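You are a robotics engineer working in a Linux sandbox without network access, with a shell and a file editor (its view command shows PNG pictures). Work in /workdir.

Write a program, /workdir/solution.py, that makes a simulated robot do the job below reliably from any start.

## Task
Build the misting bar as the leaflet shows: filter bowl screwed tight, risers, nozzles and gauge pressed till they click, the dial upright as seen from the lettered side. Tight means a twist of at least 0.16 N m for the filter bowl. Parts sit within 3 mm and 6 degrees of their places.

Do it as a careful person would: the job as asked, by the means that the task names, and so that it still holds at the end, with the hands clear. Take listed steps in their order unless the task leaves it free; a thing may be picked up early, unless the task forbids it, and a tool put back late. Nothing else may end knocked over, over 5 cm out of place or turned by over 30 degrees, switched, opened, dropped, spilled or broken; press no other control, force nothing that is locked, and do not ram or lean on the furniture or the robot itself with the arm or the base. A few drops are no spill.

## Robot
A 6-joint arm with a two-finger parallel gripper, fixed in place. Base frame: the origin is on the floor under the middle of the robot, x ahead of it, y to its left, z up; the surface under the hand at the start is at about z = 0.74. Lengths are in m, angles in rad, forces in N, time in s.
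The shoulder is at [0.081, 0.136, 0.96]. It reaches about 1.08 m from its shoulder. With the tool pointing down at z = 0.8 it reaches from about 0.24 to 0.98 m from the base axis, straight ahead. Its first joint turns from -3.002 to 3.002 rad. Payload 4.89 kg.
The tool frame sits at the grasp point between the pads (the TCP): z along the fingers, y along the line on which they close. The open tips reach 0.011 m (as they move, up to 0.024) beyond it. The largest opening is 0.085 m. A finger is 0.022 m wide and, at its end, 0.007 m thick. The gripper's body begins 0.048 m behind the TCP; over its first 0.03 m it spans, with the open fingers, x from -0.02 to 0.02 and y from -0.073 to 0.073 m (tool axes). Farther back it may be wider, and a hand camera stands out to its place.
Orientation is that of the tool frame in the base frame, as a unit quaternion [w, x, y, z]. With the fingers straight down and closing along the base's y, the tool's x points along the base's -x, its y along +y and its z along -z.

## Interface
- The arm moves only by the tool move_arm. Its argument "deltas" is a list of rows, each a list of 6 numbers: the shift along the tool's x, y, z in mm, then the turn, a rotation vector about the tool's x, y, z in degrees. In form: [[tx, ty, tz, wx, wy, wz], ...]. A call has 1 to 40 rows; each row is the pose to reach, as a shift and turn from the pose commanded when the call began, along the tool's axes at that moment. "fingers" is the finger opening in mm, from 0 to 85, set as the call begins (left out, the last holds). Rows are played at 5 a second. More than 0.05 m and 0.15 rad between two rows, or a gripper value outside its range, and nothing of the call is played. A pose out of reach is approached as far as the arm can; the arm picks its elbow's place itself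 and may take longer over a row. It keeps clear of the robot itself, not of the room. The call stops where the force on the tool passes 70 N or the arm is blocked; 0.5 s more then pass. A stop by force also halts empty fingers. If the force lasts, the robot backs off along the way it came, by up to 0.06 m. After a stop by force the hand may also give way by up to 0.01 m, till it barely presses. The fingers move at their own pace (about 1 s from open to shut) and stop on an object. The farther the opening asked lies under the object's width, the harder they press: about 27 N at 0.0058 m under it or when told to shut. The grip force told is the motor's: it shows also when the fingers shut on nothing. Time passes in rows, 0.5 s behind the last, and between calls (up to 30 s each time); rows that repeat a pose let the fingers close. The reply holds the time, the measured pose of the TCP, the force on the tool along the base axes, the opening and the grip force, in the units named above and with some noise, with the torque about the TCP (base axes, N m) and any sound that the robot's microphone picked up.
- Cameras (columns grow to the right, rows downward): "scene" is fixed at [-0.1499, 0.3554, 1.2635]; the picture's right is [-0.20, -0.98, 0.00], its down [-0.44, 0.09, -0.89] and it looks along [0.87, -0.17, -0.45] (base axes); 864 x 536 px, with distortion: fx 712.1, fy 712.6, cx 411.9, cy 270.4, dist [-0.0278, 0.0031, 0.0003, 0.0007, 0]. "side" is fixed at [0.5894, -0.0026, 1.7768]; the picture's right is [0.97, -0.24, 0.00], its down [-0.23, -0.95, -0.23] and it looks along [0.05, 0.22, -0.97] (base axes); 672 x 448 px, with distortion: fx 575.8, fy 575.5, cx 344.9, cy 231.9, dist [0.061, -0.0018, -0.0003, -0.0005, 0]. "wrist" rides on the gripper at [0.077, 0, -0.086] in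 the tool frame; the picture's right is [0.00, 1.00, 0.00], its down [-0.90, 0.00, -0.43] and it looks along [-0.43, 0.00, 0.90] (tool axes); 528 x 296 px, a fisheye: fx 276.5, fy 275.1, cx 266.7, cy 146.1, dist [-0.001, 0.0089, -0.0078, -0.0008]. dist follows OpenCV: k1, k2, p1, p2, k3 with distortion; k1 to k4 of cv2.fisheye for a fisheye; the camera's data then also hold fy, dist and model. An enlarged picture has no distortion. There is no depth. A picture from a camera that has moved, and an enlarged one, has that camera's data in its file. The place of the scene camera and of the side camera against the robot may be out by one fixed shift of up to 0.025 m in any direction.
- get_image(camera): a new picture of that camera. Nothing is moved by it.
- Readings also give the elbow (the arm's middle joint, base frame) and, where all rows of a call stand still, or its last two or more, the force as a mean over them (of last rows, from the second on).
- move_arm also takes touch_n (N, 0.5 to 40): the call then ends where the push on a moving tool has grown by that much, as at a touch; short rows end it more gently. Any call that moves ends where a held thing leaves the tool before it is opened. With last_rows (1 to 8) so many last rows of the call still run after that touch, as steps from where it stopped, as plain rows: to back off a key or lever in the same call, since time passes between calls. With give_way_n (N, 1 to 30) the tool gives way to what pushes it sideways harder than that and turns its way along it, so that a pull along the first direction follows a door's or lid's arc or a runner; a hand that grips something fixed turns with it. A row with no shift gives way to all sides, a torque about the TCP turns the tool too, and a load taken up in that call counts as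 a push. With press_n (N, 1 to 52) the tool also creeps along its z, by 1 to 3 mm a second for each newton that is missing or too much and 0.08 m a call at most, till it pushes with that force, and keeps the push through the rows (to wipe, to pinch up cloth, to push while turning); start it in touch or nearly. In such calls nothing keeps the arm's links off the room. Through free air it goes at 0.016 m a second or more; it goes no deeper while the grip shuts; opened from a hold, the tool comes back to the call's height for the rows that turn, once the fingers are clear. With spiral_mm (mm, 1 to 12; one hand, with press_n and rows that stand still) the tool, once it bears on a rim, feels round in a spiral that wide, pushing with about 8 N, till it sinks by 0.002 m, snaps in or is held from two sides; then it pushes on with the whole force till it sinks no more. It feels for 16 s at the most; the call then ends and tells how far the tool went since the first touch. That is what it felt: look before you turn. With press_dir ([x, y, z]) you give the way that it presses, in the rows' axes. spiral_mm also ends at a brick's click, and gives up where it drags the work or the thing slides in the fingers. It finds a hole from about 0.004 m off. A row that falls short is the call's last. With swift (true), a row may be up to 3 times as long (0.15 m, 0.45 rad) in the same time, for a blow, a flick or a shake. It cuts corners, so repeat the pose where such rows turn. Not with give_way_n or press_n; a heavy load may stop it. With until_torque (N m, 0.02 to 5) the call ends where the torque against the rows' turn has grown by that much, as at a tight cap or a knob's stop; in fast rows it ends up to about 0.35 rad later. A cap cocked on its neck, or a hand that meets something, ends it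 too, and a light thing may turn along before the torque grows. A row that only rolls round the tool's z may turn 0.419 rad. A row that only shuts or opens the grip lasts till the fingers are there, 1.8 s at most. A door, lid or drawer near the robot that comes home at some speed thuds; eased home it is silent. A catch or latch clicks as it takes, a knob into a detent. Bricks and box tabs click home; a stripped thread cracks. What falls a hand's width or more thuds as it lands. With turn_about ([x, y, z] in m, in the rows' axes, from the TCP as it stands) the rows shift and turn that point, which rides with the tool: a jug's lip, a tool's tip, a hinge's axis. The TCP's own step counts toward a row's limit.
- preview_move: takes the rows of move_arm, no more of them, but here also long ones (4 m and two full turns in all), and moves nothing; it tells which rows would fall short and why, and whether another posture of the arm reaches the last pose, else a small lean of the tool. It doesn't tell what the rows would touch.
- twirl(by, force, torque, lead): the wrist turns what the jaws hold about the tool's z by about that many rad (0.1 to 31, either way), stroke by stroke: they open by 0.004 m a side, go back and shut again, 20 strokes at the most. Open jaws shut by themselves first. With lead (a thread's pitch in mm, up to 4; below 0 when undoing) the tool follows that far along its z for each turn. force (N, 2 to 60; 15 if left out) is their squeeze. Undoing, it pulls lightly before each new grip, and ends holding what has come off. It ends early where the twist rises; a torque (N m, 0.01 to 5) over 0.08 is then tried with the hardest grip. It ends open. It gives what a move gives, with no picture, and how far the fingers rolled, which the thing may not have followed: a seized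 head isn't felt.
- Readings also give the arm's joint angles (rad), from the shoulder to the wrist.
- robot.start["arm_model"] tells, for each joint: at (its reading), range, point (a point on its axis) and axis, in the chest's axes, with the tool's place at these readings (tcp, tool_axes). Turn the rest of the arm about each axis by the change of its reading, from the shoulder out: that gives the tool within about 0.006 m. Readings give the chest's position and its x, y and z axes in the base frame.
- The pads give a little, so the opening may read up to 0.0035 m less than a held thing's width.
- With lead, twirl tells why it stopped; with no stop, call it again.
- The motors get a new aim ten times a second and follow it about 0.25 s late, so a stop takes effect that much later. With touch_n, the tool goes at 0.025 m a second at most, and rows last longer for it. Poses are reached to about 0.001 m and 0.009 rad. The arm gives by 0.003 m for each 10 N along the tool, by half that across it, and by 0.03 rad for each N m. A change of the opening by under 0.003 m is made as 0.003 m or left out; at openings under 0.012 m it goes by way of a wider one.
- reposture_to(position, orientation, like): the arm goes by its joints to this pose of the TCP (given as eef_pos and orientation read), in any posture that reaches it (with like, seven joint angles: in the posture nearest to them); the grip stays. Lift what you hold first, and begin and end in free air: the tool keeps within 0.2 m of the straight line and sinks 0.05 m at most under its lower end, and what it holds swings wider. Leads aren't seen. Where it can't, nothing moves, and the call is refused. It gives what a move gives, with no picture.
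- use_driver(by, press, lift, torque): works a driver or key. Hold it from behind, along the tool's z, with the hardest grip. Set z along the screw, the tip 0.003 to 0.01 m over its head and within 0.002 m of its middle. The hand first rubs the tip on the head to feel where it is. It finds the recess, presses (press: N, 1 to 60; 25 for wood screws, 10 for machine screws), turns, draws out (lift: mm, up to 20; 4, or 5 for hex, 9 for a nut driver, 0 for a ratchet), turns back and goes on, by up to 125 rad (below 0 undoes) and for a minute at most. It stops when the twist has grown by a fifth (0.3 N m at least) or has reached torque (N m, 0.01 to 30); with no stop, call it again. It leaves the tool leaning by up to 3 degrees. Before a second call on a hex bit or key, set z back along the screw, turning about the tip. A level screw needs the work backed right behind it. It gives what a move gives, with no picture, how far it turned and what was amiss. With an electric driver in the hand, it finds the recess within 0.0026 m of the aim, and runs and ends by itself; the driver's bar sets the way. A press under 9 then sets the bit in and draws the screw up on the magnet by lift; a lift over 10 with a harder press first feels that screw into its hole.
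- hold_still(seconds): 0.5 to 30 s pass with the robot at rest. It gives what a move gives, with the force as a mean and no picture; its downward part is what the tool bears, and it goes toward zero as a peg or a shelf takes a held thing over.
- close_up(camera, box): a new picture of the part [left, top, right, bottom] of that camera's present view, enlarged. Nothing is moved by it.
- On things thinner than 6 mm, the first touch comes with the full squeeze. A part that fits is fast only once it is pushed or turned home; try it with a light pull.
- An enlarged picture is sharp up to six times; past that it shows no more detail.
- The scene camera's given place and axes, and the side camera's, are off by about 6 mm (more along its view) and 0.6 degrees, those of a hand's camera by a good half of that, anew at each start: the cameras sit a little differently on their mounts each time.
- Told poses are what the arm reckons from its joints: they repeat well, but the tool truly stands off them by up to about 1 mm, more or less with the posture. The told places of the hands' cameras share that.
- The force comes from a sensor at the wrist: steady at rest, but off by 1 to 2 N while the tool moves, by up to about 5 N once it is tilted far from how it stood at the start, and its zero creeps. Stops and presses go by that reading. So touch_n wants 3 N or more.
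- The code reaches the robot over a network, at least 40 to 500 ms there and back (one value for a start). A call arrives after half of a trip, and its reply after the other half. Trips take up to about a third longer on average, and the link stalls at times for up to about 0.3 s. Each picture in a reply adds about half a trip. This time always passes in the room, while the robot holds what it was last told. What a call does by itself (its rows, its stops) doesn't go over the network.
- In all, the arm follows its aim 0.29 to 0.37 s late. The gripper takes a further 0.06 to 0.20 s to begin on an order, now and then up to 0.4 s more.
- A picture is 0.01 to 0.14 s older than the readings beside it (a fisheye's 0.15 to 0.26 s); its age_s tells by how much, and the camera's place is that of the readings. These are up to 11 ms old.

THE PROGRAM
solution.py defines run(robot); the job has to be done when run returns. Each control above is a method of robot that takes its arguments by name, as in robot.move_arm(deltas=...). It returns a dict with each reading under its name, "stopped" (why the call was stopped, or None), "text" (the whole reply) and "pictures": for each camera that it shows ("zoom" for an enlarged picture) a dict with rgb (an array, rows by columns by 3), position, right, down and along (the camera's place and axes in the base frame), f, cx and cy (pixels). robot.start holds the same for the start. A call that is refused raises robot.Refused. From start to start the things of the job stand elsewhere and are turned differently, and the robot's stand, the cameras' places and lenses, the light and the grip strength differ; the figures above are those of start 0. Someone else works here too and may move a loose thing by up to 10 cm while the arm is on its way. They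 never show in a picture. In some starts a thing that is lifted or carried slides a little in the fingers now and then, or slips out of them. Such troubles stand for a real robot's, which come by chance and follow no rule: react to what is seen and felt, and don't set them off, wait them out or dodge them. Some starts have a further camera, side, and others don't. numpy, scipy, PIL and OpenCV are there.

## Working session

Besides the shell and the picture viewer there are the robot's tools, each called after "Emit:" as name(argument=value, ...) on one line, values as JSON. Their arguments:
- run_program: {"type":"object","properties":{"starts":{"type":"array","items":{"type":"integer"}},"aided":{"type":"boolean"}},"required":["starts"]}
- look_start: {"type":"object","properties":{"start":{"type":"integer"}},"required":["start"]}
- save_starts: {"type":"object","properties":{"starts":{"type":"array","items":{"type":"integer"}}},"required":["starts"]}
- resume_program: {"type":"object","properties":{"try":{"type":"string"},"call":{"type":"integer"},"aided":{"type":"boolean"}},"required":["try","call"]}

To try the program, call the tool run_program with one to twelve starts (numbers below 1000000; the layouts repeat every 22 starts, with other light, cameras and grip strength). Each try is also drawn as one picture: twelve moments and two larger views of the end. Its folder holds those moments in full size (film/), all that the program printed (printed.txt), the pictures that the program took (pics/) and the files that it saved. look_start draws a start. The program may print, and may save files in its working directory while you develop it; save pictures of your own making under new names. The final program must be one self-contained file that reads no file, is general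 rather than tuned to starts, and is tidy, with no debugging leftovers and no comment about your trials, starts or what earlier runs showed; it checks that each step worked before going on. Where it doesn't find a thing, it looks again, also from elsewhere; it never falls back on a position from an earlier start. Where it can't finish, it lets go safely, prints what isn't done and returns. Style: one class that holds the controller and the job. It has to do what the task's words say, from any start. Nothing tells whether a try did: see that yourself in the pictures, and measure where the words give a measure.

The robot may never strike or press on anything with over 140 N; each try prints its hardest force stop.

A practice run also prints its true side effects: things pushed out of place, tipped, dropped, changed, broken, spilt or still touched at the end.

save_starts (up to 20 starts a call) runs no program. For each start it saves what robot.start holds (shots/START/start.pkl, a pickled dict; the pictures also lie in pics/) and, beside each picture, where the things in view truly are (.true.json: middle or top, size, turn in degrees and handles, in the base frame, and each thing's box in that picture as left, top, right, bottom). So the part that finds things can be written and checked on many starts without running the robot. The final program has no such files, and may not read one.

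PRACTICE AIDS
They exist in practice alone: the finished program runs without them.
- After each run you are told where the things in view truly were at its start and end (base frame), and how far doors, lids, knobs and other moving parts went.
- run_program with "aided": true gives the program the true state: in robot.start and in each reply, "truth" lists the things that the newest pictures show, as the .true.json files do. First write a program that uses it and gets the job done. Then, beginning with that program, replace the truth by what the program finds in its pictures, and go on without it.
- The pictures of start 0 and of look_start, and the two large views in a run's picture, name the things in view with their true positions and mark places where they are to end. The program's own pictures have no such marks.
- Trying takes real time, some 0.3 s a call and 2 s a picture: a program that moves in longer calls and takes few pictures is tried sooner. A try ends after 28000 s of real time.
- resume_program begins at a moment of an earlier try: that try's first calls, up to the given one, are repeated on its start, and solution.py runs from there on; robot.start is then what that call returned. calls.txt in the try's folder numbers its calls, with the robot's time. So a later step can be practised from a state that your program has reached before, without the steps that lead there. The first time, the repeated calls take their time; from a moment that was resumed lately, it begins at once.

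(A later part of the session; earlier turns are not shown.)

Emit:
run_program(starts=[205,213,209,210,301,302,303,304], aided=true)

```text
start 205: the program ran to its end; ended at 920 s after 422 calls; force stops 0; side effects: none; picture: runs/026_start205/film.png
truly, at the start (base frame, m): nozzle strainer middle [0.054, 0.712, 0.752], turned -97.0 degrees; nozzle strainer middle [0.093, 0.749, 0.752], turned 116.0 degrees; nozzle strainer middle [0.498, 0.695, 0.752], turned 59.0 degrees; nozzle strainer middle [0.379, 0.701, 0.752], turned -76.0 degrees; filter cartridge middle [0.604, 0.643, 0.763], turned 140.0 degrees; blue riser middle [0.158, 0.65, 0.799], turned 0.0 degrees; blue mist nozzle middle [0.043, 0.811, 0.751], turned -130.0 degrees; red riser middle [0.054, 0.65, 0.784], turned 0.0 degrees; red mist nozzle middle [0.268, 0.886, 0.751], turned 27.0 degrees; green riser middle [0.106, 0.65, 0.807], turned 0.0 degrees; green mist nozzle middle [-0.015, 0.935, 0.751], turned 95.0 degrees; yellow riser middle [0.21, 0.65, 0.792], turned 0.0 degrees; yellow mist nozzle middle [0.288, 0.558, 0.751], turned -130.0 degrees; pressure gauge middle [0.134, 0.565, 0.761], turned 51.0 degrees; filter bowl middle [0.376, 0.572, 0.762], turned -117.0 degrees; pumice jug middle [-0.091, 0.656, 0.803], turned -90.0 degrees
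truly, at the end (base frame, m): nozzle strainer middle [0.289, 0.78, 0.889], turned -112.0 degrees; nozzle strainer middle [0.179, 0.78, 0.874], turned 116.0 degrees; nozzle strainer middle [0.344, 0.779, 0.859], turned 73.0 degrees; nozzle strainer middle [0.234, 0.78, 0.844], turned -60.0 degrees; filter cartridge middle [0.466, 0.778, 0.809], turned 155.0 degrees; blue riser middle [0.179, 0.78, 0.828], turned 0.0 degrees; blue mist nozzle middle [0.179, 0.779, 0.881], turned -96.0 degrees; red riser middle [0.234, 0.779, 0.813], turned -15.0 degrees; red mist nozzle middle [0.234, 0.779, 0.851], turned -96.0 degrees; green riser middle [0.289, 0.779, 0.835], turned -15.0 degrees; green mist nozzle middle [0.289, 0.779, 0.896], turned 177.0 degrees; yellow riser middle [0.344, 0.779, 0.82], turned 0.0 degrees; yellow mist nozzle middle [0.344, 0.778, 0.866], turned -86.0 degrees; pressure gauge middle [0.402, 0.779, 0.799], turned 0.0 degrees; filter bowl middle [0.466, 0.778, 0.809], turned -118.0 degrees; misting manifold middle [0.331, 0.779, 0.77], turned 0.0 degrees
The misting bar is built.
calls 422 pics 104 clock 920 real 804 cpu 68

start 213: the program ran to its end; ended at 1020 s after 459 calls; force stops 0; side effects: none; picture: runs/026_start213/film.png
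truly, at the start (base frame, m): nozzle strainer middle [0.684, 0.551, 0.752], turned -1.0 degrees; nozzle strainer middle [0.452, 0.752, 0.752], turned -84.0 degrees; nozzle strainer middle [0.512, 0.263, 0.752], turned -124.0 degrees; nozzle strainer middle [0.745, 0.353, 0.752], turned 15.0 degrees; filter cartridge middle [0.596, 0.66, 0.763], turned 133.0 degrees; blue riser middle [0.359, 0.56, 0.799], turned -45.0 degrees; blue mist nozzle middle [0.559, 0.432, 0.751], turned -34.0 degrees; red riser middle [0.286, 0.634, 0.784], turned -45.0 degrees; red mist nozzle middle [0.373, 0.703, 0.751], turned -51.0 degrees; green riser middle [0.322, 0.597, 0.807], turned -45.0 degrees; green mist nozzle middle [0.313, 0.709, 0.751], turned 61.0 degrees; yellow riser middle [0.396, 0.523, 0.792], turned -45.0 degrees; yellow mist nozzle middle [0.291, 0.53, 0.751], turned 140.0 degrees; pressure gauge middle [0.704, 0.237, 0.761], turned -159.0 degrees; filter bowl middle [0.853, 0.382, 0.762], turned -171.0 degrees; pumice jug middle [0.188, 0.741, 0.803], turned -135.0 degrees
truly, at the end (base frame, m): nozzle strainer middle [0.504, 0.599, 0.844], turned 13.0 degrees; nozzle strainer middle [0.543, 0.558, 0.889], turned -99.0 degrees; nozzle strainer middle [0.466, 0.637, 0.874], turned -114.0 degrees; nozzle strainer middle [0.581, 0.519, 0.859], turned 40.0 degrees; filter cartridge middle [0.668, 0.433, 0.809], turned 119.0 degrees; blue riser middle [0.466, 0.637, 0.828], turned -45.0 degrees; blue mist nozzle middle [0.466, 0.638, 0.882], turned -105.0 degrees; red riser middle [0.504, 0.598, 0.813], turned -61.0 degrees; red mist nozzle middle [0.504, 0.598, 0.851], turned -103.0 degrees; green riser middle [0.543, 0.559, 0.835], turned -61.0 degrees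; green mist nozzle middle [0.543, 0.559, 0.896], turned 19.0 degrees; yellow riser middle [0.582, 0.52, 0.82], turned -60.0 degrees; yellow mist nozzle middle [0.582, 0.52, 0.866], turned -159.0 degrees; pressure gauge middle [0.623, 0.479, 0.799], turned -45.0 degrees; filter bowl middle [0.668, 0.433, 0.809], turned 158.0 degrees; misting manifold middle [0.573, 0.529, 0.77], turned -45.0 degrees
blue nozzle: it is not in its seat
green nozzle: the fingers did not close on it
green nozzle: it is not where it was
The misting bar is built.
calls 459 pics 116 clock 1020 real 889 cpu 69

start 209: the program ran to its end; ended at 851 s after 444 calls; force stops 0; side effects: none; picture: runs/026_start209/film.png
truly, at the start (base frame, m): nozzle strainer middle [0.366, 0.648, 0.752], turned -18.0 degrees; nozzle strainer middle [0.558, 0.549, 0.752], turned 129.0 degrees; nozzle strainer middle [0.484, 0.81, 0.752], turned -61.0 degrees; nozzle strainer middle [0.621, 0.664, 0.752], turned 97.0 degrees; filter cartridge middle [0.607, 0.613, 0.763], turned 50.0 degrees; blue riser middle [0.208, 0.6, 0.799], turned 0.0 degrees; blue mist nozzle middle [0.194, 0.824, 0.751], turned 79.0 degrees; red riser middle [0.104, 0.6, 0.784], turned 0.0 degrees; red mist nozzle middle [0.262, 0.846, 0.751], turned 6.0 degrees; green riser middle [0.156, 0.6, 0.807], turned 0.0 degrees; green mist nozzle middle [0.2, 0.543, 0.751], turned 167.0 degrees; yellow riser middle [0.26, 0.6, 0.792], turned 0.0 degrees; yellow mist nozzle middle [0.292, 0.499, 0.751], turned 136.0 degrees; pressure gauge middle [0.065, 0.517, 0.761], turned -108.0 degrees; filter bowl middle [0.557, 0.823, 0.762], turned -178.0 degrees; pumice jug middle [-0.041, 0.606, 0.803], turned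 -90.0 degrees
truly, at the end (base frame, m): nozzle strainer middle [0.395, 0.73, 0.859], turned -18.0 degrees; nozzle strainer middle [0.23, 0.73, 0.874], turned 158.0 degrees; nozzle strainer middle [0.212, 0.559, 0.746], turned -132.0 degrees; nozzle strainer middle [0.285, 0.73, 0.844], turned 112.0 degrees; filter cartridge middle [0.517, 0.729, 0.809], turned 65.0 degrees; blue riser middle [0.23, 0.73, 0.828], turned 0.0 degrees; blue mist nozzle middle [0.194, 0.824, 0.751], turned 79.0 degrees; red riser middle [0.285, 0.73, 0.813], turned -15.0 degrees; red mist nozzle middle [0.262, 0.846, 0.751], turned 6.0 degrees; green riser middle [0.34, 0.73, 0.835], turned -15.0 degrees; green mist nozzle middle [0.198, 0.537, 0.751], turned -102.0 degrees; yellow riser middle [0.395, 0.73, 0.82], turned 0.0 degrees; yellow mist nozzle middle [0.292, 0.499, 0.751], turned 136.0 degrees; pressure gauge middle [0.453, 0.73, 0.799], turned 0.0 degrees; filter bowl middle [0.517, 0.729, 0.809], turned -40.0 degrees; misting manifold middle [0.382, 0.73, 0.77], turned 0.0 degrees
strainer: it keeps moving in the fingers
strainer: it keeps moving in the fingers
strainer: it is not where it was
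strainer: there is no way to grasp it
strainer: there is no way to grasp it
strainer: there is no way to grasp it
strainer: there is no way to grasp it
strainer: there is no way to grasp it
strainer: there is no way to grasp it
strainer: there is no way to grasp it
strainer: there is no way to grasp it
strainer: there is no way to grasp it
strainer: there is no way to grasp it
strainer: there is no way to grasp it
strainer: there is no way to grasp it
strainer: there is no way to grasp it
strainer: there is no way to grasp it
strainer: there is no way to grasp it
strainer: there is no way to grasp it
strainer: there is no way to grasp it
strainer: there is no way to grasp it
strainer: there is no way to grasp it
strainer: there is no way to grasp it
strainer: there is no way to grasp it
strainer: there is no way to grasp it
strainer: there is no way to grasp it
Not fitted: strainer, red nozzle, yellow nozzle, blue nozzle, green nozzle.
calls 444 pics 155 clock 851 real 827 cpu 175

start 210: the program ran to its end; ended at 822 s after 362 calls; force stops 0; side effects: none; picture: runs/026_start210/film.png
truly, at the start (base frame, m): nozzle strainer middle [0.257, 0.817, 0.752], turned 30.0 degrees; nozzle strainer middle [0.538, 0.65, 0.752], turned -15.0 degrees; nozzle strainer middle [0.371, 0.823, 0.752], turned 86.0 degrees; nozzle strainer middle [0.565, 0.545, 0.752], turned 69.0 degrees; filter cartridge middle [0.643, 0.582, 0.763], turned -106.0 degrees; blue riser middle [0.258, 0.6, 0.799], turned 0.0 degrees; blue mist nozzle middle [0.178, 0.682, 0.751], turned 0.0 degrees; red riser middle [0.154, 0.6, 0.784], turned 0.0 degrees; red mist nozzle middle [0.217, 0.865, 0.751], turned -77.0 degrees; green riser middle [0.206, 0.6, 0.807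], turned 0.0 degrees; green mist nozzle middle [0.375, 0.642, 0.751], turned 96.0 degrees; yellow riser middle [0.31, 0.6, 0.792], turned 0.0 degrees; yellow mist nozzle middle [0.306, 0.84, 0.751], turned 145.0 degrees; pressure gauge middle [0.277, 0.521, 0.761], turned -160.0 degrees; filter bowl middle [0.704, 0.701, 0.762], turned 44.0 degrees; misting manifold middle [0.432, 0.73, 0.77], turned 0.0 degrees
truly, at the end (base frame, m): nozzle strainer middle [0.257, 0.817, 0.752], turned 30.0 degrees; nozzle strainer middle [0.538, 0.65, 0.752], turned -15.0 degrees; nozzle strainer middle [0.371, 0.823, 0.752], turned 86.0 degrees; nozzle strainer middle [0.565, 0.545, 0.752], turned 69.0 degrees; filter cartridge middle [0.566, 0.73, 0.809], turned -84.0 degrees; blue riser middle [0.279, 0.73, 0.828], turned 0.0 degrees; blue mist nozzle middle [0.178, 0.682, 0.751], turned 0.0 degrees; red riser middle [0.334, 0.73, 0.813], turned -15.0 degrees; red mist nozzle middle [0.217, 0.865, 0.751], turned -77.0 degrees; green riser middle [0.35, 0.655, 0.747], turned -74.0 degrees; green mist nozzle middle [0.383, 0.636, 0.751], turned -11.0 degrees; yellow riser middle [0.444, 0.73, 0.82], turned 0.0 degrees; yellow mist nozzle middle [0.306, 0.84, 0.751], turned 145.0 degrees; pressure gauge middle [0.502, 0.73, 0.799], turned 0.0 degrees; filter bowl middle [0.566, 0.73, 0.809], turned -119.0 degrees; misting manifold middle [0.431, 0.73, 0.77], turned 0.0 degrees
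green riser: it slipped out of the fingers
green riser: there is no way to grasp it
green riser: there is no way to grasp it
green riser: there is no way to grasp it
green riser: there is no way to grasp it
green riser: there is no way to grasp it
green riser: there is no way to grasp it
green riser: there is no way to grasp it
green riser: there is no way to grasp it
green riser: there is no way to grasp it
green riser: there is no way to grasp it
green riser: there is no way to grasp it
green riser: there is no way to grasp it
green riser: there is no way to grasp it
green riser: there is no way to grasp it
green riser: there is no way to grasp it
green riser: there is no way to grasp it
green riser: there is no way to grasp it
green riser: there is no way to grasp it
green riser: there is no way to grasp it
green riser: there is no way to grasp it
green riser: there is no way to grasp it
green riser: there is no way to grasp it
green riser: there is no way to grasp it
Not fitted: green riser, strainer, strainer, strainer, strainer, red nozzle, yellow nozzle, blue nozzle, green nozzle.
calls 362 pics 131 clock 822 real 820 cpu 210

start 301: the program ran to its end; ended at 832 s after 429 calls; force stops 0; side effects: none; picture: runs/026_start301/film.png
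truly, at the start (base frame, m): nozzle strainer middle [0.684, 0.551, 0.752], turned -1.0 degrees; nozzle strainer middle [0.451, 0.753, 0.752], turned -84.0 degrees; nozzle strainer middle [0.512, 0.263, 0.752], turned -124.0 degrees; nozzle strainer middle [0.745, 0.353, 0.752], turned 15.0 degrees; filter cartridge middle [0.596, 0.661, 0.763], turned 133.0 degrees; blue riser middle [0.359, 0.56, 0.799], turned -45.0 degrees; blue mist nozzle middle [0.559, 0.432, 0.751], turned -34.0 degrees; red riser middle [0.285, 0.634, 0.784], turned -45.0 degrees; red mist nozzle middle [0.373, 0.703, 0.751], turned -51.0 degrees; green riser middle [0.322, 0.597, 0.807], turned -45.0 degrees; green mist nozzle middle [0.313, 0.709, 0.751], turned 61.0 degrees; yellow riser middle [0.396, 0.523, 0.792], turned -45.0 degrees; yellow mist nozzle middle [0.29, 0.53, 0.751], turned 140.0 degrees; pressure gauge middle [0.704, 0.237, 0.761], turned -159.0 degrees; filter bowl middle [0.853, 0.383, 0.762], turned -171.0 degrees
truly, at the end (base frame, m): nozzle strainer middle [0.504, 0.599, 0.844], turned 13.0 degrees; nozzle strainer middle [0.466, 0.638, 0.874], turned -85.0 degrees; nozzle strainer middle [0.581, 0.52, 0.859], turned -109.0 degrees; nozzle strainer middle [0.543, 0.56, 0.889], turned 86.0 degrees; filter cartridge middle [0.668, 0.434, 0.809], turned 120.0 degrees; blue riser middle [0.466, 0.637, 0.828], turned -45.0 degrees; blue mist nozzle middle [0.466, 0.637, 0.881], turned -158.0 degrees; red riser middle [0.504, 0.598, 0.813], turned -61.0 degrees; red mist nozzle middle [0.504, 0.598, 0.851], turned -145.0 degrees; green riser middle [0.543, 0.56, 0.835], turned -60.0 degrees; green mist nozzle middle [0.543, 0.559, 0.896], turned -164.0 degrees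; yellow riser middle [0.582, 0.521, 0.82], turned -60.0 degrees; yellow mist nozzle middle [0.582, 0.521, 0.866], turned -162.0 degrees; pressure gauge middle [0.623, 0.48, 0.799], turned -45.0 degrees; filter bowl middle [0.668, 0.434, 0.809], turned 157.0 degrees; misting manifold middle [0.573, 0.529, 0.77], turned -45.0 degrees
strainer: it is not where it was
The misting bar is built.
calls 429 pics 107 clock 832 real 762 cpu 79

start 302: the program ran to its end; ended at 1294 s after 651 calls; force stops 0; side effects: none; picture: runs/026_start302/film.png
truly, at the start (base frame, m): nozzle strainer middle [0.253, 0.6, 0.752], turned 44.0 degrees; nozzle strainer middle [0.619, 0.7, 0.752], turned -111.0 degrees; nozzle strainer middle [0.39, 0.493, 0.752], turned 78.0 degrees; nozzle strainer middle [0.514, 0.477, 0.752], turned -97.0 degrees; filter cartridge middle [0.603, 0.771, 0.763], turned -135.0 degrees; blue riser middle [0.208, 0.55, 0.799], turned 0.0 degrees; blue mist nozzle middle [0.438, 0.588, 0.751], turned 145.0 degrees; red riser middle [0.104, 0.55, 0.784], turned 0.0 degrees; red mist nozzle middle [0.028, 0.744, 0.751], turned 162.0 degrees; green riser middle [0.156, 0.55, 0.807], turned 0.0 degrees; green mist nozzle middle [0.155, 0.622, 0.751], turned -144.0 degrees; yellow riser middle [0.26, 0.55, 0.792], turned 0.0 degrees; yellow mist nozzle middle [0.248, 0.507, 0.751], turned -57.0 degrees; pressure gauge middle [0.036, 0.661, 0.761], turned 38.0 degrees; filter bowl middle [0.631, 0.616, 0.762], turned 69.0 degrees; misting manifold middle [0.382, 0.68, 0.77], turned 0.0 degrees
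truly, at the end (base frame, m): nozzle strainer middle [0.229, 0.679, 0.874], turned 45.0 degrees; nozzle strainer middle [0.394, 0.679, 0.859], turned -92.0 degrees; nozzle strainer middle [0.339, 0.681, 0.889], turned 37.0 degrees; nozzle strainer middle [0.284, 0.68, 0.844], turned -67.0 degrees; filter cartridge middle [0.517, 0.68, 0.809], turned -134.0 degrees; blue riser middle [0.229, 0.68, 0.828], turned 0.0 degrees; blue mist nozzle middle [0.229, 0.68, 0.881], turned -20.0 degrees; red riser middle [0.284, 0.68, 0.813], turned -15.0 degrees; red mist nozzle middle [0.284, 0.68, 0.851], turned -60.0 degrees; green riser middle [0.339, 0.68, 0.835], turned -15.0 degrees; green mist nozzle middle [0.339, 0.679, 0.896], turned -146.0 degrees; yellow riser middle [0.394, 0.68, 0.82], turned 0.0 degrees; yellow mist nozzle middle [0.394, 0.68, 0.866], turned -58.0 degrees; pressure gauge middle [0.452, 0.68, 0.799], turned 0.0 degrees; filter bowl middle [0.516, 0.68, 0.809], turned -124.0 degrees; misting manifold middle [0.382, 0.68, 0.77], turned 0.0 degrees
strainer: the fingers did not close on it
strainer: it is not where it was
yellow nozzle: it is not in its seat
The misting bar is built.
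calls 651 pics 173 clock 1294 real 1121 cpu 167

start 303: the program ran to its end; ended at 986 s after 474 calls; force stops 0; side effects: none; picture: runs/026_start303/film.png
truly, at the start (base frame, m): nozzle strainer middle [0.214, 0.54, 0.752], turned -124.0 degrees; nozzle strainer middle [0.264, 0.862, 0.752], turned 113.0 degrees; nozzle strainer middle [0.655, 0.657, 0.752], turned -5.0 degrees; nozzle strainer middle [0.692, 0.614, 0.752], turned -153.0 degrees; filter cartridge middle [0.651, 0.777, 0.763], turned -47.0 degrees; blue riser middle [0.258, 0.65, 0.799], turned 0.0 degrees; blue mist nozzle middle [0.131, 0.854, 0.751], turned 88.0 degrees; red riser middle [0.154, 0.65, 0.784], turned 0.0 degrees; red mist nozzle middle [0.103, 0.729, 0.751], turned 55.0 degrees; green riser middle [0.206, 0.65, 0.807], turned 0.0 degrees; green mist nozzle middle [0.087, 0.591, 0.751], turned 16.0 degrees; yellow riser middle [0.31, 0.65, 0.792], turned 0.0 degrees; yellow mist nozzle middle [0.347, 0.882, 0.751], turned -170.0 degrees; pressure gauge middle [0.486, 0.621, 0.761], turned -8.0 degrees; filter bowl middle [0.467, 0.876, 0.762], turned -15.0 degrees; pumice jug middle [0.009, 0.656, 0.803], turned -90.0 degrees
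truly, at the end (base frame, m): nozzle strainer middle [0.389, 0.78, 0.889], turned -159.0 degrees; nozzle strainer middle [0.279, 0.78, 0.874], turned 112.0 degrees; nozzle strainer middle [0.444, 0.78, 0.859], turned 9.0 degrees; nozzle strainer middle [0.334, 0.779, 0.844], turned -120.0 degrees; filter cartridge middle [0.567, 0.78, 0.809], turned -46.0 degrees; blue riser middle [0.279, 0.78, 0.828], turned 0.0 degrees; blue mist nozzle middle [0.279, 0.779, 0.881], turned -64.0 degrees; red riser middle [0.334, 0.78, 0.813], turned -14.0 degrees; red mist nozzle middle [0.334, 0.78, 0.851], turned -110.0 degrees; green riser middle [0.389, 0.78, 0.835], turned -14.0 degrees; green mist nozzle middle [0.389, 0.78, 0.896], turned -110.0 degrees; yellow riser middle [0.444, 0.78, 0.82], turned 0.0 degrees; yellow mist nozzle middle [0.444, 0.78, 0.867], turned -89.0 degrees; pressure gauge middle [0.502, 0.78, 0.799], turned 0.0 degrees; filter bowl middle [0.566, 0.78, 0.809], turned -122.0 degrees; misting manifold middle [0.432, 0.78, 0.77], turned 0.0 degrees
green nozzle: it is not in its seat
The misting bar is built.
calls 474 pics 108 clock 986 real 906 cpu 90

start 304: the program ran to its end; ended at 984 s after 551 calls; force stops 0; side effects: none; picture: runs/026_start304/film.png
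truly, at the start (base frame, m): nozzle strainer middle [0.309, 0.885, 0.752], turned 171.0 degrees; nozzle strainer middle [0.354, 0.71, 0.752], turned -168.0 degrees; nozzle strainer middle [0.591, 0.639, 0.752], turned -13.0 degrees; nozzle strainer middle [0.232, 0.571, 0.752], turned 48.0 degrees; filter cartridge middle [0.62, 0.714, 0.763], turned 102.0 degrees; blue riser middle [0.208, 0.65, 0.799], turned 0.0 degrees; blue mist nozzle middle [0.098, 0.8, 0.751], turned 174.0 degrees; red riser middle [0.104, 0.65, 0.784], turned 0.0 degrees; red mist nozzle middle [0.307, 0.551, 0.751], turned -100.0 degrees; green riser middle [0.156, 0.65, 0.807], turned 0.0 degrees; green mist nozzle middle [0.0, 0.942, 0.751], turned 70.0 degrees; yellow riser middle [0.26, 0.65, 0.792], turned 0.0 degrees; yellow mist nozzle middle [0.161, 0.726, 0.751], turned -82.0 degrees; pressure gauge middle [0.019, 0.791, 0.761], turned -4.0 degrees; filter bowl middle [0.655, 0.8, 0.762], turned -14.0 degrees; pumice jug middle [-0.041, 0.656, 0.803], turned -90.0 degrees
truly, at the end (base frame, m): nozzle strainer middle [0.34, 0.778, 0.889], turned 171.0 degrees; nozzle strainer middle [0.284, 0.779, 0.844], turned -172.0 degrees; nozzle strainer middle [0.394, 0.779, 0.859], turned 1.0 degrees; nozzle strainer middle [0.23, 0.78, 0.874], turned 65.0 degrees; filter cartridge middle [0.517, 0.778, 0.809], turned 116.0 degrees; blue riser middle [0.229, 0.78, 0.828], turned 0.0 degrees; blue mist nozzle middle [0.229, 0.78, 0.881], turned -57.0 degrees; red riser middle [0.284, 0.779, 0.813], turned -15.0 degrees; red mist nozzle middle [0.284, 0.78, 0.851], turned -141.0 degrees; green riser middle [0.339, 0.779, 0.835], turned -15.0 degrees; green mist nozzle middle [0.339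, 0.779, 0.896], turned -97.0 degrees; yellow riser middle [0.394, 0.779, 0.82], turned 0.0 degrees; yellow mist nozzle middle [0.394, 0.779, 0.866], turned -118.0 degrees; pressure gauge middle [0.452, 0.778, 0.799], turned 0.0 degrees; filter bowl middle [0.516, 0.778, 0.809], turned -146.0 degrees; misting manifold middle [0.382, 0.779, 0.77], turned 0.0 degrees
red nozzle: it is not in its seat
red nozzle: it is not in its seat
blue nozzle: it is not in its seat
green nozzle: it is not in its seat
The misting bar is built.
calls 551 pics 128 clock 984 real 905 cpu 71
```

```bash
cd /workdir && ./sm.sh 026_start205 026_start213 026_start209 026_start210 026_start301 026_start302 026_start303 026_start304; cat show.sh
```

```text
== 026_start205
S 15 racks 2 car58 bow148 <R [-0. -1.2 -0. ] -0.4 truth (([0.2, 1.2]), 0.0, (-0.36)) 13> gau68 rris34 yris33 bris33 gris34 str33 str30 str30 str32 <push#307> rnoz103 ynoz52 <push#369> bnoz88 <push#411> gnoz95
== 026_start213
S 15 racks 2 car55 bow140 <R [ 0.6 -0.5 0. ] -0.4 truth (([-0.2, 2.3]), -45.0, (-45.33)) 13> <off#115 -1.6 -1.7 -4.7> gau79 rris38 yris34 bris34 <off#193 -0.4 -1.4 -3.2> gris34 str32 str32 str32 str31 <push#302> rnoz104 <push#331> ynoz65 <slid#363 was err[-0.6 0.9 -0.2] 3d moved [ 3.1 0. -0.1] phi -75.0 err[ 0.7 -0.7 -3.2] 2d > [#373 it is not in its seat] <R [0. 0. 0.] 0.0 truth (([-0.2, 2.3]), -45.0, (-45.33)) 31> <push#405> bnoz162 [#424 the fingers did not close on it] [#428 it is not where it was] gnoz92
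== 026_start209
S 15 racks 2 car57 bow141 <R [ 0.6 -0.2 -0. ] -0.1 truth (([-1.2, -0.1]), 0.0, (-0.09)) 11> gau50 rris31 yris29 bris29 gris30 str29 str26 <slid#236 was err[ 0.4 -0.4 0.2] 3d moved [8.6 0. 1.6] phi 15.3 err[8.4 4. 0.9] 3d > <slid#238 was err[7.9 4.5 1.1] 4d moved [13.6 0. 9.2] phi 17.1 err[17.8 9.9 -4.5] 22d > <slid#240 was err[ 14.7 7.9 -11.9] 20d moved [18.6 0. 0.7] phi -4.1 err[ 28.1 15.1 -14.4] 28d > <slid#242 was err[ 26.9 5.6 -21.7] 36d moved [21.5 0. -2.3] phi -19.8 err[ 44.6 9.7 -27.2] 41d > [#242 it keeps moving in the fingers] <slid#245 was err[ 35.9 8.6 -37.4] 49d moved [23.3 0. -9.5] phi -33.4 err[-33.4 5.6 60.3] 17d > <slid#247 was err[ 43.7 -1.1 -57.1] 66d moved [-32.1 0. 21.6] phi -50.0 err[ 12. -0.1 -47.7] 67d > <slid#249 was err[ 31.8 7.5 -37.5] 39d moved [23.8 0. 13.3] phi -22.8 err[-41.2 3.6 43.5] 16d > <slid#251 was err[ 27.8 -1.5 -69.7] 55d moved [28.6 0. 6.7] phi -39.2 err[-39.2 0. 41.6] 14d > [#251 it keeps moving in the fingers] <set_aside#253> <off#254  97.8  19.  -31.6> <R [0. 0.2 0. ] 0.07 truth (([-1.2, -0.3]), 0.0, (-0.02)) 9> str102 <roll_free#289> [#298 it is not where it was] <roll_free#310> [#310 there is no way to grasp it] <roll_free#314> [#314 there is no way to grasp it] <roll_free#318> [#318 there is no way to grasp it] <roll_free#322> [#322 there is no way to grasp it] <roll_free#326> [#326 there is no way to grasp it] <roll_free#330> [#330 there is no way to grasp it] <roll_free#334> [#334 there is no way to grasp it] str88 <roll_free#360> [#360 there is no way to grasp it] <roll_free#364> [#364 there is no way to grasp it] <roll_free#368> [#368 there is no way to grasp it] <roll_free#372> [#372 there is no way to grasp it] <roll_free#376> [#376 there is no way to grasp it] <roll_free#380> [#380 there is no way to grasp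 it] <roll_free#384> [#384 there is no way to grasp it] <roll_free#388> [#388 there is no way to grasp it] str57 <roll_free#414> [#414 there is no way to grasp it] <roll_free#418> [#418 there is no way to grasp it] <roll_free#422> [#422 there is no way to grasp it] <roll_free#426> [#426 there is no way to grasp it] <roll_free#430> [#430 there is no way to grasp it] <roll_free#434> [#434 there is no way to grasp it] <roll_free#438> [#438 there is no way to grasp it] <roll_free#442> [#442 there is no way to grasp it] str59
== 026_start210
S 15 racks 2 car59 bow180 <R [ 0.2 -0.4 -0. ] -0.13 truth (([-0.3, 1.5]), 0.0, (-0.12)) 12> gau54 rris32 yris31 bris32 <#201  w 0.0 STOP 8: the held thing left the tool {'heard': 'thud'}> [#201 it slipped out of the fingers] <R [0. 0. 0.] -0.0 truth (([-0.3, 1.5]), 0.0, (-0.12)) 23> <roll_free#228> [#228 there is no way to grasp it] <roll_free#232> [#232 there is no way to grasp it] <roll_free#236> [#236 there is no way to grasp it] <roll_free#240> [#240 there is no way to grasp it] <roll_free#244> [#244 there is no way to grasp it] <roll_free#248> [#248 there is no way to grasp it] <roll_free#252> [#252 there is no way to grasp it] gris128 <roll_free#278> [#278 there is no way to grasp it] <roll_free#282> [#282 there is no way to grasp it] <roll_free#286> [#286 there is no way to grasp it] <roll_free#290> [#290 there is no way to grasp it] <roll_free#294> [#294 there is no way to grasp it] <roll_free#298> [#298 there is no way to grasp it] <roll_free#302> [#302 there is no way to grasp it] <roll_free#306> [#306 there is no way to grasp it] gris84 <roll_free#332> [#332 there is no way to grasp it] <roll_free#336> [#336 there is no way to grasp it] <roll_free#340> [#340 there is no way to grasp it] <roll_free#344> [#344 there is no way to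 grasp it] <roll_free#348> [#348 there is no way to grasp it] <roll_free#352> [#352 there is no way to grasp it] <roll_free#356> [#356 there is no way to grasp it] <roll_free#360> [#360 there is no way to grasp it] gris84
== 026_start301
S 15 racks 2 car57 bow131 <R [-0.7 -0.8 -0. ] -0.04 truth (([ 0.9, -0.6]), -45.0, (-45.04)) 12> gau66 rris31 yris28 bris28 gris30 <slid#210 was err[0. 0.1 0.6] 2d moved [4.7 0. 8.7] phi 15.1 err[ 5.4 3.9 -6.6] 2d > <slid#212 was err[ 5. 3.7 -7.3] 2d moved [14.8 0. 8.3] phi 13.8 err[ 15.2 11. -12.5] 20d > <slid#214 was err[ 10.6 8. -17. ] 20d moved [19.9 0. 15.6] phi -4.5 err[ 22.1 16.3 -35. ] 37d > <off#216  12.5   1.1 -42.9> <#220  w 22.0 {'heard': 'thud'}> [#224 it is not where it was] <R [ 0.1 -0.2 -0. ] -0.1 truth (([ 0.7, -0.4]), -45.0, (-45.14)) 10> str83 str28 str27 str34 rnoz67 <push#354> ynoz55 <roll_free#367> bnoz83 gnoz39
== 026_start302
S 15 racks 2 car49 bow171 <R [-0.4 -0.2 -0. ] -0.08 truth (([1.3, 0.8]), 0.0, (0.04)) 11> gau46 rris33 yris28 bris28 gris30 str29 str38 str26 str254 [#416 the fingers did not close on it] [#420 it is not where it was] str120 <push#499> rnoz81 [#528 it is not in its seat] <R [-0.1 -0.2 -0. ] -0.02 truth (([1.4, 1. ]), 0.0, (0.02)) 10> ynoz80 <roll_free#559> <roll_free#568> <push#607> bnoz134 <push#640> gnoz64
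== 026_start303
S 15 racks 2 car60 bow223 <R [-0. -0. -0.] -0.1 truth (([0.6, 1.1]), 0.0, (-0.07)) 10> gau62 rris34 yris32 bris32 gris34 str33 str32 str29 str31 <push#331> rnoz58 <push#360> ynoz62 <push#402> bnoz93 [#431 it is not in its seat] <R [0. 0. 0.] -0.0 truth (([0.6, 1.1]), 0.0, (-0.07)) 29> <push#463> gnoz119
== 026_start304
S 15 racks 2 car49 bow203 <R [ 0.2 -1.1 0. ] -0.4 truth (([-1.1, 0.7]), 0.0, (-0.35)) 8> gau51 rris31 yris27 bris28 gris30 str25 str28 str28 str23 [#333 it is not in its seat] <R [0.1 0.3 0. ] 0.08 truth (([-1.3, 0.4]), 0.0, (-0.27)) 10> [#357 it is not in its seat] <R [-0.2 -0.1 -0. ] -0.13 truth (([-1.1, 0.5]), 0.0, (-0.4)) 9> <push#381> rnoz125 <push#409> ynoz53 [#451 it is not in its seat] <R [-0.1 0.2 0. ] 0.05 truth (([-0.9, 0.3]), 0.0, (-0.35)) 15> <push#475> bnoz116 [#516 it is not in its seat] <R [ 0.2 -0.2 0. ] 0.02 truth (([-1.2, 0.5]), 0.0, (-0.33)) 15> <push#540> gnoz124
#!/bin/bash
# show.sh run a b
python3 - "$@" <<'Q'
import sys,re
r,a,b=sys.argv[1],int(sys.argv[2]),int(sys.argv[3]); n=0; prev=None
for l in open(f'/workdir/runs/{r}/log.txt'):
    m=re.match(r' +#(\d+)',l)
    if m: n=int(m[1])
    if n>b: break
    if n>=a:
        l=re.sub(' +',' ',l.rstrip()).replace('[ ','[').replace(' ]',']').replace("'",'')
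        if not re.match(r' > (locate|pick|clasp|insert|bring|secure|release)$',l): print(l[:200])
Q
```

```bash
cd /workdir && ./show.sh 026_start304 312 382; echo; ./show.sh 026_start209 228 240
```

```text
 #312 t562 n4 [-47.4 -3.5 236.6] F [0. 0.3 -0.3] Tz -0.02 w 21.6
 #313 t564 n1 {fingers: 85.0} [-47.5 -3.5 236.4] F [-0.1 0.2 -0.4] Tz -0.02 w 85.2
DONE strainer 23s
CHECKPOINT 314
INSTALL red nozzle foot[-97.3 -0.5 96.] ax[0. 0. 1.] sc0.00
 plan merit 0.15 phi -60 tilt 23 open 36 0.1s
 #315 t568 n19 {fingers: 85.0} [-75.7 -233. 89.1] F [-1.1 -0.2 0.7] Tz -0.07 w 85.2
 #317 t570 n3 {fingers: 85.0} [-31.4 -241.2 108.4] F [-1.3 -0.1 0.5] Tz -0.08 w 85.2
 study red nozzle foot[-72.2 -214.1 10.9] ax[-0.17 -0.99 -0.] sc0.94 err[1.3 -0.6 -1.2] 0d
 plan merit 0.09 phi -60 tilt 30 open 36 0.1s
 #319 t572 n3 {fingers: 35.6} [-75.3 -232. 88.5] F [-1.1 -0.5 1.1] Tz -0.07 w 35.6
 #320 t575 n12 {touch_n: 6.0} [-75.1 -232. 29.] F [-1.3 -0.7 0.8] Tz -0.09 w 35.6
 #321 t576 n1 {fingers: 0.0} [-75.2 -232. 29.] F [-1.3 -0.3 0.8] Tz -0.09 w 21.2
 #322 t579 n10 {touch_n: 8.0} [-75.3 -232. 64.1] F [-1.6 -0.5 0.3] Tz -0.12 w 21.2
 #323 t585 n26 [-100.1 -18. 154.1] F [-2.5 -1.5 2.4] Tz -0.25 w 21.2
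 grip red nozzle foot[-97.1 -0.2 135.9] ax[0. 0. 1.] sc0.94 was err[0.8 1.2 -0.2] 0d moved [0. 0. 0.] phi -59.9 err[0.8 1.2 -0.2] 0d | still 0.92 best 0.92 err[0.9 0.8 -0.8] 1d
 #325 t586 n2 [-100.1 -18.1 141.8] F [-3.3 -1.3 1.9] Tz -0.35 w 21.2
 #326 t589 n10 {touch_n: 5.0} [-100.6 -18. 125.7] F [-2.7 -1. 2.3] Tz -0.27 w 21.2 STOP 8: touch
 #327 t590 n5 {press_n: 7.0} [-100.5 -18.2 125.8] F [-4.7 1.1 6.4] Tz -0.27 w 21.2
 #328 t591 n1 [-100.6 -18. 125.8] F [-3.7 -0.5 5.] Tz -0.29 w 21.2
 #329 t592 n1 {fingers: 31.6} [-100.4 -17.9 124.5] F [-2.8 -1. 2.5] Tz -0.3 w 31.2
 #330 t594 n4 [-100.2 -17.8 184.3] F [-2.8 -1.2 1.6] Tz -0.32 w 31.2
 #331 t596 n1 {fingers: 85.0} [-100.1 -17.8 184.3] F [-3.1 -0.9 2.] Tz -0.36 w 85.2
 #333 t597 n3 {fingers: 85.0} [-143.4 -10.4 203.1] F [-2.3 -1.2 1.9] Tz -0.26 w 85.2
 study red nozzle foot[-98.6 -2. 106.7] ax[0.08 -0.14 0.99] sc0.76 err[0.4 0.3 -0.5] 13d
 ! secure it is not in its seat
 > back_off
 #335 t601 n13 {fingers: 85.0} [-84.7 -92.1 210.1] F [-1.4 -0.4 0.2] Tz -0.07 w 85.2
 #337 t607 n26 {fingers: 85.0} [0.5 -84. 214.7] F [-2.1 0.1 1.2] Tz -0.12 w 85.2
 register 0.54
REMEASURE [0.1 0.3 0.] 0.08 truth (array([-1.3, 0.4]), 0.0, np.float64(-0.27)) 10
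 plan merit 0.78 phi -0 tilt 9 open 36 0.3s
 #339 t610 n12 {fingers: 85.0} [-96.5 -4.9 188.8] F [-0.2 0.7 0.4] Tz -0.02 w 85.2
 #341 t612 n3 {fingers: 85.0} [-126.9 27.3 208.4] F [-0.6 0.4 0.1] Tz -0.02 w 85.2
 study red nozzle foot[-97.3 0.5 106.1] ax[0.03 -0.29 0.96] sc0.83 err[1.1 0.5 -1.6] 8d
 plan merit 0.81 phi -0 tilt 17 open 36 0.3s
 #343 t614 n6 {fingers: 35.6} [-94.9 -4.1 192.1] F [-1.2 0.5 0.6] Tz -0.05 w 35.6
 #344 t618 n13 {touch_n: 6.0} [-95.7 -3. 131.2] F [-0.8 0.4 0.9] Tz -0.03 w 35.6
 #345 t619 n1 {fingers: 0.0} [-96. -2.9 131.4] F [-2.2 0.5 1.4] Tz -0.04 w 21.6
 #346 t622 n10 {touch_n: 8.0} [-95.7 -3.2 166.6] F [-1. 0.5 -0.1] Tz -0.05 w 21.6
 #347 t624 n6 [-94. 2.3 161.1] F [-0.4 0.3 0.5] Tz 0.0 w 21.6
 grip red nozzle foot[-96.8 -0.6 135.9] ax[-0. 0. 1.] sc0.83 was err[0. -0.2 -1.1] 0d moved [0. 0. 0.] phi 0.1 err[0. -0.2 -1.1] 0d | still 0.90 best 0.90 err[1. 0.5 -1.6] 0d
 #349 t625 n2 [-94.2 2.5 149.2] F [0.1 0.3 0.6] Tz 0.0 w 21.6
 #350 t628 n10 {touch_n: 5.0} [-95. 2.9 131.3] F [-0.5 0.9 0.8] Tz -0.02 w 21.6 STOP 9: touch
 #351 t629 n5 {press_n: 7.0} [-94.9 2.6 129.5] F [-2.1 2.5 5.8] Tz -0.02 w 21.6
 #352 t630 n1 [-95.1 2.8 129.5] F [-1. 1.3 3.2] Tz -0.01 w 21.6
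 #353 t631 n1 {fingers: 31.6} [-95.2 2.8 128.8] F [0.1 0.7 0.5] Tz 0.0 w 31.6
 #354 t633 n5 [-94.7 3. 189.1] F [-0.1 0.5 0.1] Tz -0.02 w 31.6
 #355 t635 n1 {fingers: 85.0} [-94.6 3. 189.1] F [-0.2 0.4 0.4] Tz -0.03 w 84.8
 #357 t636 n3 {fingers: 85.0} [-125.7 35.5 208.4] F [0. 0.4 0.5] Tz -0.01 w 84.8
 study red nozzle foot[-97.9 0.3 107.1] ax[0.03 -0.01 1.] sc0.82 err[0.4 0.6 0.1] 3d
 ! secure it is not in its seat
 > back_off
 #359 t640 n12 {fingers: 85.0} [-63.1 -53.9 229.5] F [-1. 0.6 0.1] Tz -0.07 w 84.8
 #361 t645 n23 {fingers: 85.0} [1.3 -84.1 214.1] F [-1.6 0.1 1.4] Tz -0.11 w 84.8
 register 0.48
REMEASURE [-0.2 -0.1 -0.] -0.13 truth (array([-1.1, 0.5]), 0.0, np.float64(-0.4)) 9
 plan merit 0.83 phi 0 tilt 2 open 36 0.3s
 #363 t647 n5 {fingers: 85.0} [-100.4 2.6 190.1] F [0. -0.1 0.5] Tz 0.02 w 84.8
 #365 t649 n3 {fingers: 85.0} [-76.3 40.3 209.8] F [-0.3 0.2 0.5] Tz -0.02 w 84.8
 study red nozzle foot[-97.1 0.1 107.2] ax[0.03 0. 1.] sc0.82 err[1.1 0.5 0.1] 3d
 plan merit 0.87 phi 0 tilt 2 open 36 0.3s
 #367 t652 n3 {fingers: 35.6} [-100.1 2.3 190.] F [0.3 0.9 0.3] Tz -0.01 w 35.2
 #368 t655 n12 {touch_n: 6.0} [-99.8 2.1 130.] F [-0.3 0.8 0.9] Tz -0.01 w 35.2
 #369 t656 n1 {fingers: 0.0} [-99.8 2.1 130.] F [-0.2 0.7 0.6] Tz 0.0 w 21.2
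 #370 t659 n10 {touch_n: 8.0} [-99.6 2.3 165.] F [-0.9 0.3 -0.2] Tz -0.01 w 21.2
 #371 t660 n2 [-100.5 2.3 158.3] F [-0.3 0.1 0.7] Tz 0.01 w 21.2
 grip red nozzle foot[-97.3 0.3 135.5] ax[0. -0. 1.] sc0.82 was err[0.6 -0.4 -0.5] 0d moved [0. 0. 0.] phi -0.1 err[0.6 -0.4 -0.5] 0d | still 0.89 best 0.90 err[2.5 -0.1 -1.9] 0d
 #373 t662 n2 [-100.4 2.1 147.] F [-0.2 0.8 0.4] Tz 0.01 w 21.2
 #374 t664 n10 {touch_n: 5.0} [-100.9 1.6 128.1] F [-0.6 -0.1 1.7] Tz 0.0 w 21.2 STOP 9: touch
 #375 t666 n5 {press_n: 7.0} [-100.8 1.8 126.9] F [-1.1 -1.1 6.2] Tz 0.0 w 21.2
 #376 t666 n1 [-100.8 1.7 126.9] F [-0.5 -0.2 3.1] Tz 0.0 w 21.2
 #377 t668 n1 {fingers: 31.6} [-100.6 1.9 126.1] F [-0.3 0.2 0.4] Tz -0.01 w 31.6
 #378 t669 n4 [-100.9 1.8 186.1] F [-0.2 0.5 -0.2] Tz -0.01 w 32.0
 #379 t671 n1 {fingers: 85.0} [-100.9 1.8 186.] F [-0.2 0.5 -0.2] Tz 0.0 w 85.2
 #381 t672 n3 {fingers: 85.0} [-76.4 38.6 205.2] F [-0.6 0.4 0.4] Tz 0.0 w 85.2
 study red nozzle foot[-96.8 -0. 106.8] ax[0.03 0.04 1.] sc0.81 err[1.5 0. -0.3] 6d
 > push

 #228 t468 n12 {fingers: 85.0} [98.1 78.9 99.9] F [-0.2 -1.1 0.2] Tz 0.07 w 84.8
 #230 t470 n3 {fingers: 85.0} [87.9 122.5 119.7] F [0.8 -1.4 -0.3] Tz 0.08 w 84.8
 study strainer foot[102.2 79.8 0.1] ax[-0. -0.01 1.] sc0.78 err[0.7 0.1 0.6] 0d
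 plan merit 0.44 phi 15 tilt 15 open 26 0.5s
 #232 t472 n3 {fingers: 26.0} [96.4 77.8 101.1] F [0.1 -1. -0.1] Tz 0.05 w 26.4
 #233 t476 n13 {touch_n: 6.0} [97. 77.9 41.1] F [-0.2 -0.7 0.1] Tz 0.05 w 26.4
 #234 t477 n1 {fingers: 0.0} [96.9 77.9 41.2] F [-0.4 -1.4 0.2] Tz 0.08 w 12.0
 #235 t480 n10 {touch_n: 8.0} [96.9 78.1 76.2] F [-0.5 -1.2 -1.] Tz 0.04 w 12.0
 #236 t483 n13 [-156.9 -2.2 198.8] F [-0.3 -1.3 0.1] Tz 0.05 w 12.0
 grip strainer foot[-144.5 4.4 158.5] ax[0.03 0.02 1.] sc0.78 was err[0.4 -0.4 0.2] 3d moved [8.6 0. 1.6] phi 15.3 err[8.4 4. 0.9] 3d | still 0.61 best 0.77 err[9.4 2.2 0.9] 3d
 #238 t485 n2 [-165. -7.1 197.6] F [0.1 -1.1 -0.4] Tz 0.07 w 12.0
 grip strainer foot[-138. 7.7 152.8] ax[-0.31 -0.17 0.93] sc0.78 was err[7.9 4.5 1.1] 4d moved [13.6 0. 9.2] phi 17.1 err[17.8 9.9 -4.5] 22d | still 0.56 best 0.73 err[18. 9.7 -4.5] 22d
 #240 t487 n4 [-163. -5.4 210.5] F [0.3 -0.1 -0.3] Tz 0.0 w 12.0
 grip strainer foot[-135.6 9.3 155.6] ax[-0.24 -0.13 0.96] sc0.78 was err[14.7 7.9 -11.9] 20d moved [18.6 0. 0.7] phi -4.1 err[28.1 15.1 -14.4] 28d | still 0.11 best 0.53 err[29.2 13.2 -14.4] 28d
```

```bash
cd /workdir && ls runs/026_start209/ runs/026_start209/ov | head -80 | tr '\n' ' '; diff core_v5.py core.py | grep -n "def insert" ; sed -n '/def insert/,/def swivel/p' core_v5.py
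```

```text
runs/026_start209/: calls.txt ck_123.pkl ck_141.pkl ck_159.pkl ck_177.pkl ck_195.pkl ck_211.pkl ck_227.pkl ck_286.pkl ck_33.pkl ck_357.pkl ck_411.pkl ck_49.pkl ck_98.pkl film film.png log.txt ov pics printed.txt solution.py  runs/026_start209/ov: 0035_study.jpg 0037_study.jpg 0037_study.pkl 0043_grip.jpg 0043_grip.pkl 0051_study.jpg 0053_study.jpg 0053_study.pkl 0059_grip.jpg 0059_grip.pkl 0104_study.jpg 0106_study.jpg 0106_study.pkl 0112_grip.jpg 0112_grip.pkl 0116_grip.jpg 0116_grip.pkl 0125_study.jpg 0127_study.jpg 0127_study.pkl 0133_grip.jpg 0133_grip.pkl 0143_study.jpg 0145_study.jpg 0145_study.pkl 0151_grip.jpg 0151_grip.pkl 0161_study.jpg 0163_study.jpg 0163_study.pkl 0169_grip.jpg 0169_grip.pkl 0179_study.jpg 0181_study.jpg 0181_study.pkl 0187_grip.jpg 0187_grip.pkl 0197_study.jpg 0199_study.jpg 0199_study.pkl 0205_grip.jpg 0205_grip.pkl 0213_study.jpg 0215_study.jpg 0215_study.pkl 0221_grip.jpg 0221_grip.pkl 0229_study.jpg 0231_study.jpg 0231_study.pkl 0237_grip.jpg 0237_grip.pkl 0239_grip.jpg 0239_grip.pkl 0241_grip.jpg 0241_grip.pkl     def insert(self, goal, stop):
        """Slides the held part onto its seat, to this height over it, feeling for the way in if it lands on the rim."""
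        part, entry = self.held, self.held.shape.entry
        view = self.bring(goal, entry + 0.02)
        if part.name == "gauge" and self.faces_lens(self.grip.axis):
            swing = turn(self.dial_error(*view) * UP)
            R = swing @ turn(np.cross(part.axis, UP)) @ self.R
            p = goal.foot - R @ self.grip.foot
            if self.ease(p, R, part, part.shape.girth + 0.01, entry + 0.02, False) > -1.0:
                self.go(p + (entry + 0.02) * UP, R, self.width)
        self.lower(goal, entry + 0.008, 0.006)
        self.zero_load()
        self.clicked = False
        self.lower(goal, stop, 0.003, touch_n=5)
        if self.clicked or part.foot[2] - goal.foot[2] < stop + 0.007:
            return
        for options in ({}, {"spiral_mm": 4}):
            self.press(7, 5, **options)
            if self.clicked or part.foot[2] - goal.foot[2] < min(0.7 * entry, stop + 0.014):
                return
        raise RuntimeError("it does not go in")

    def swivel(self, part, angle, step=0.14, **options):
```

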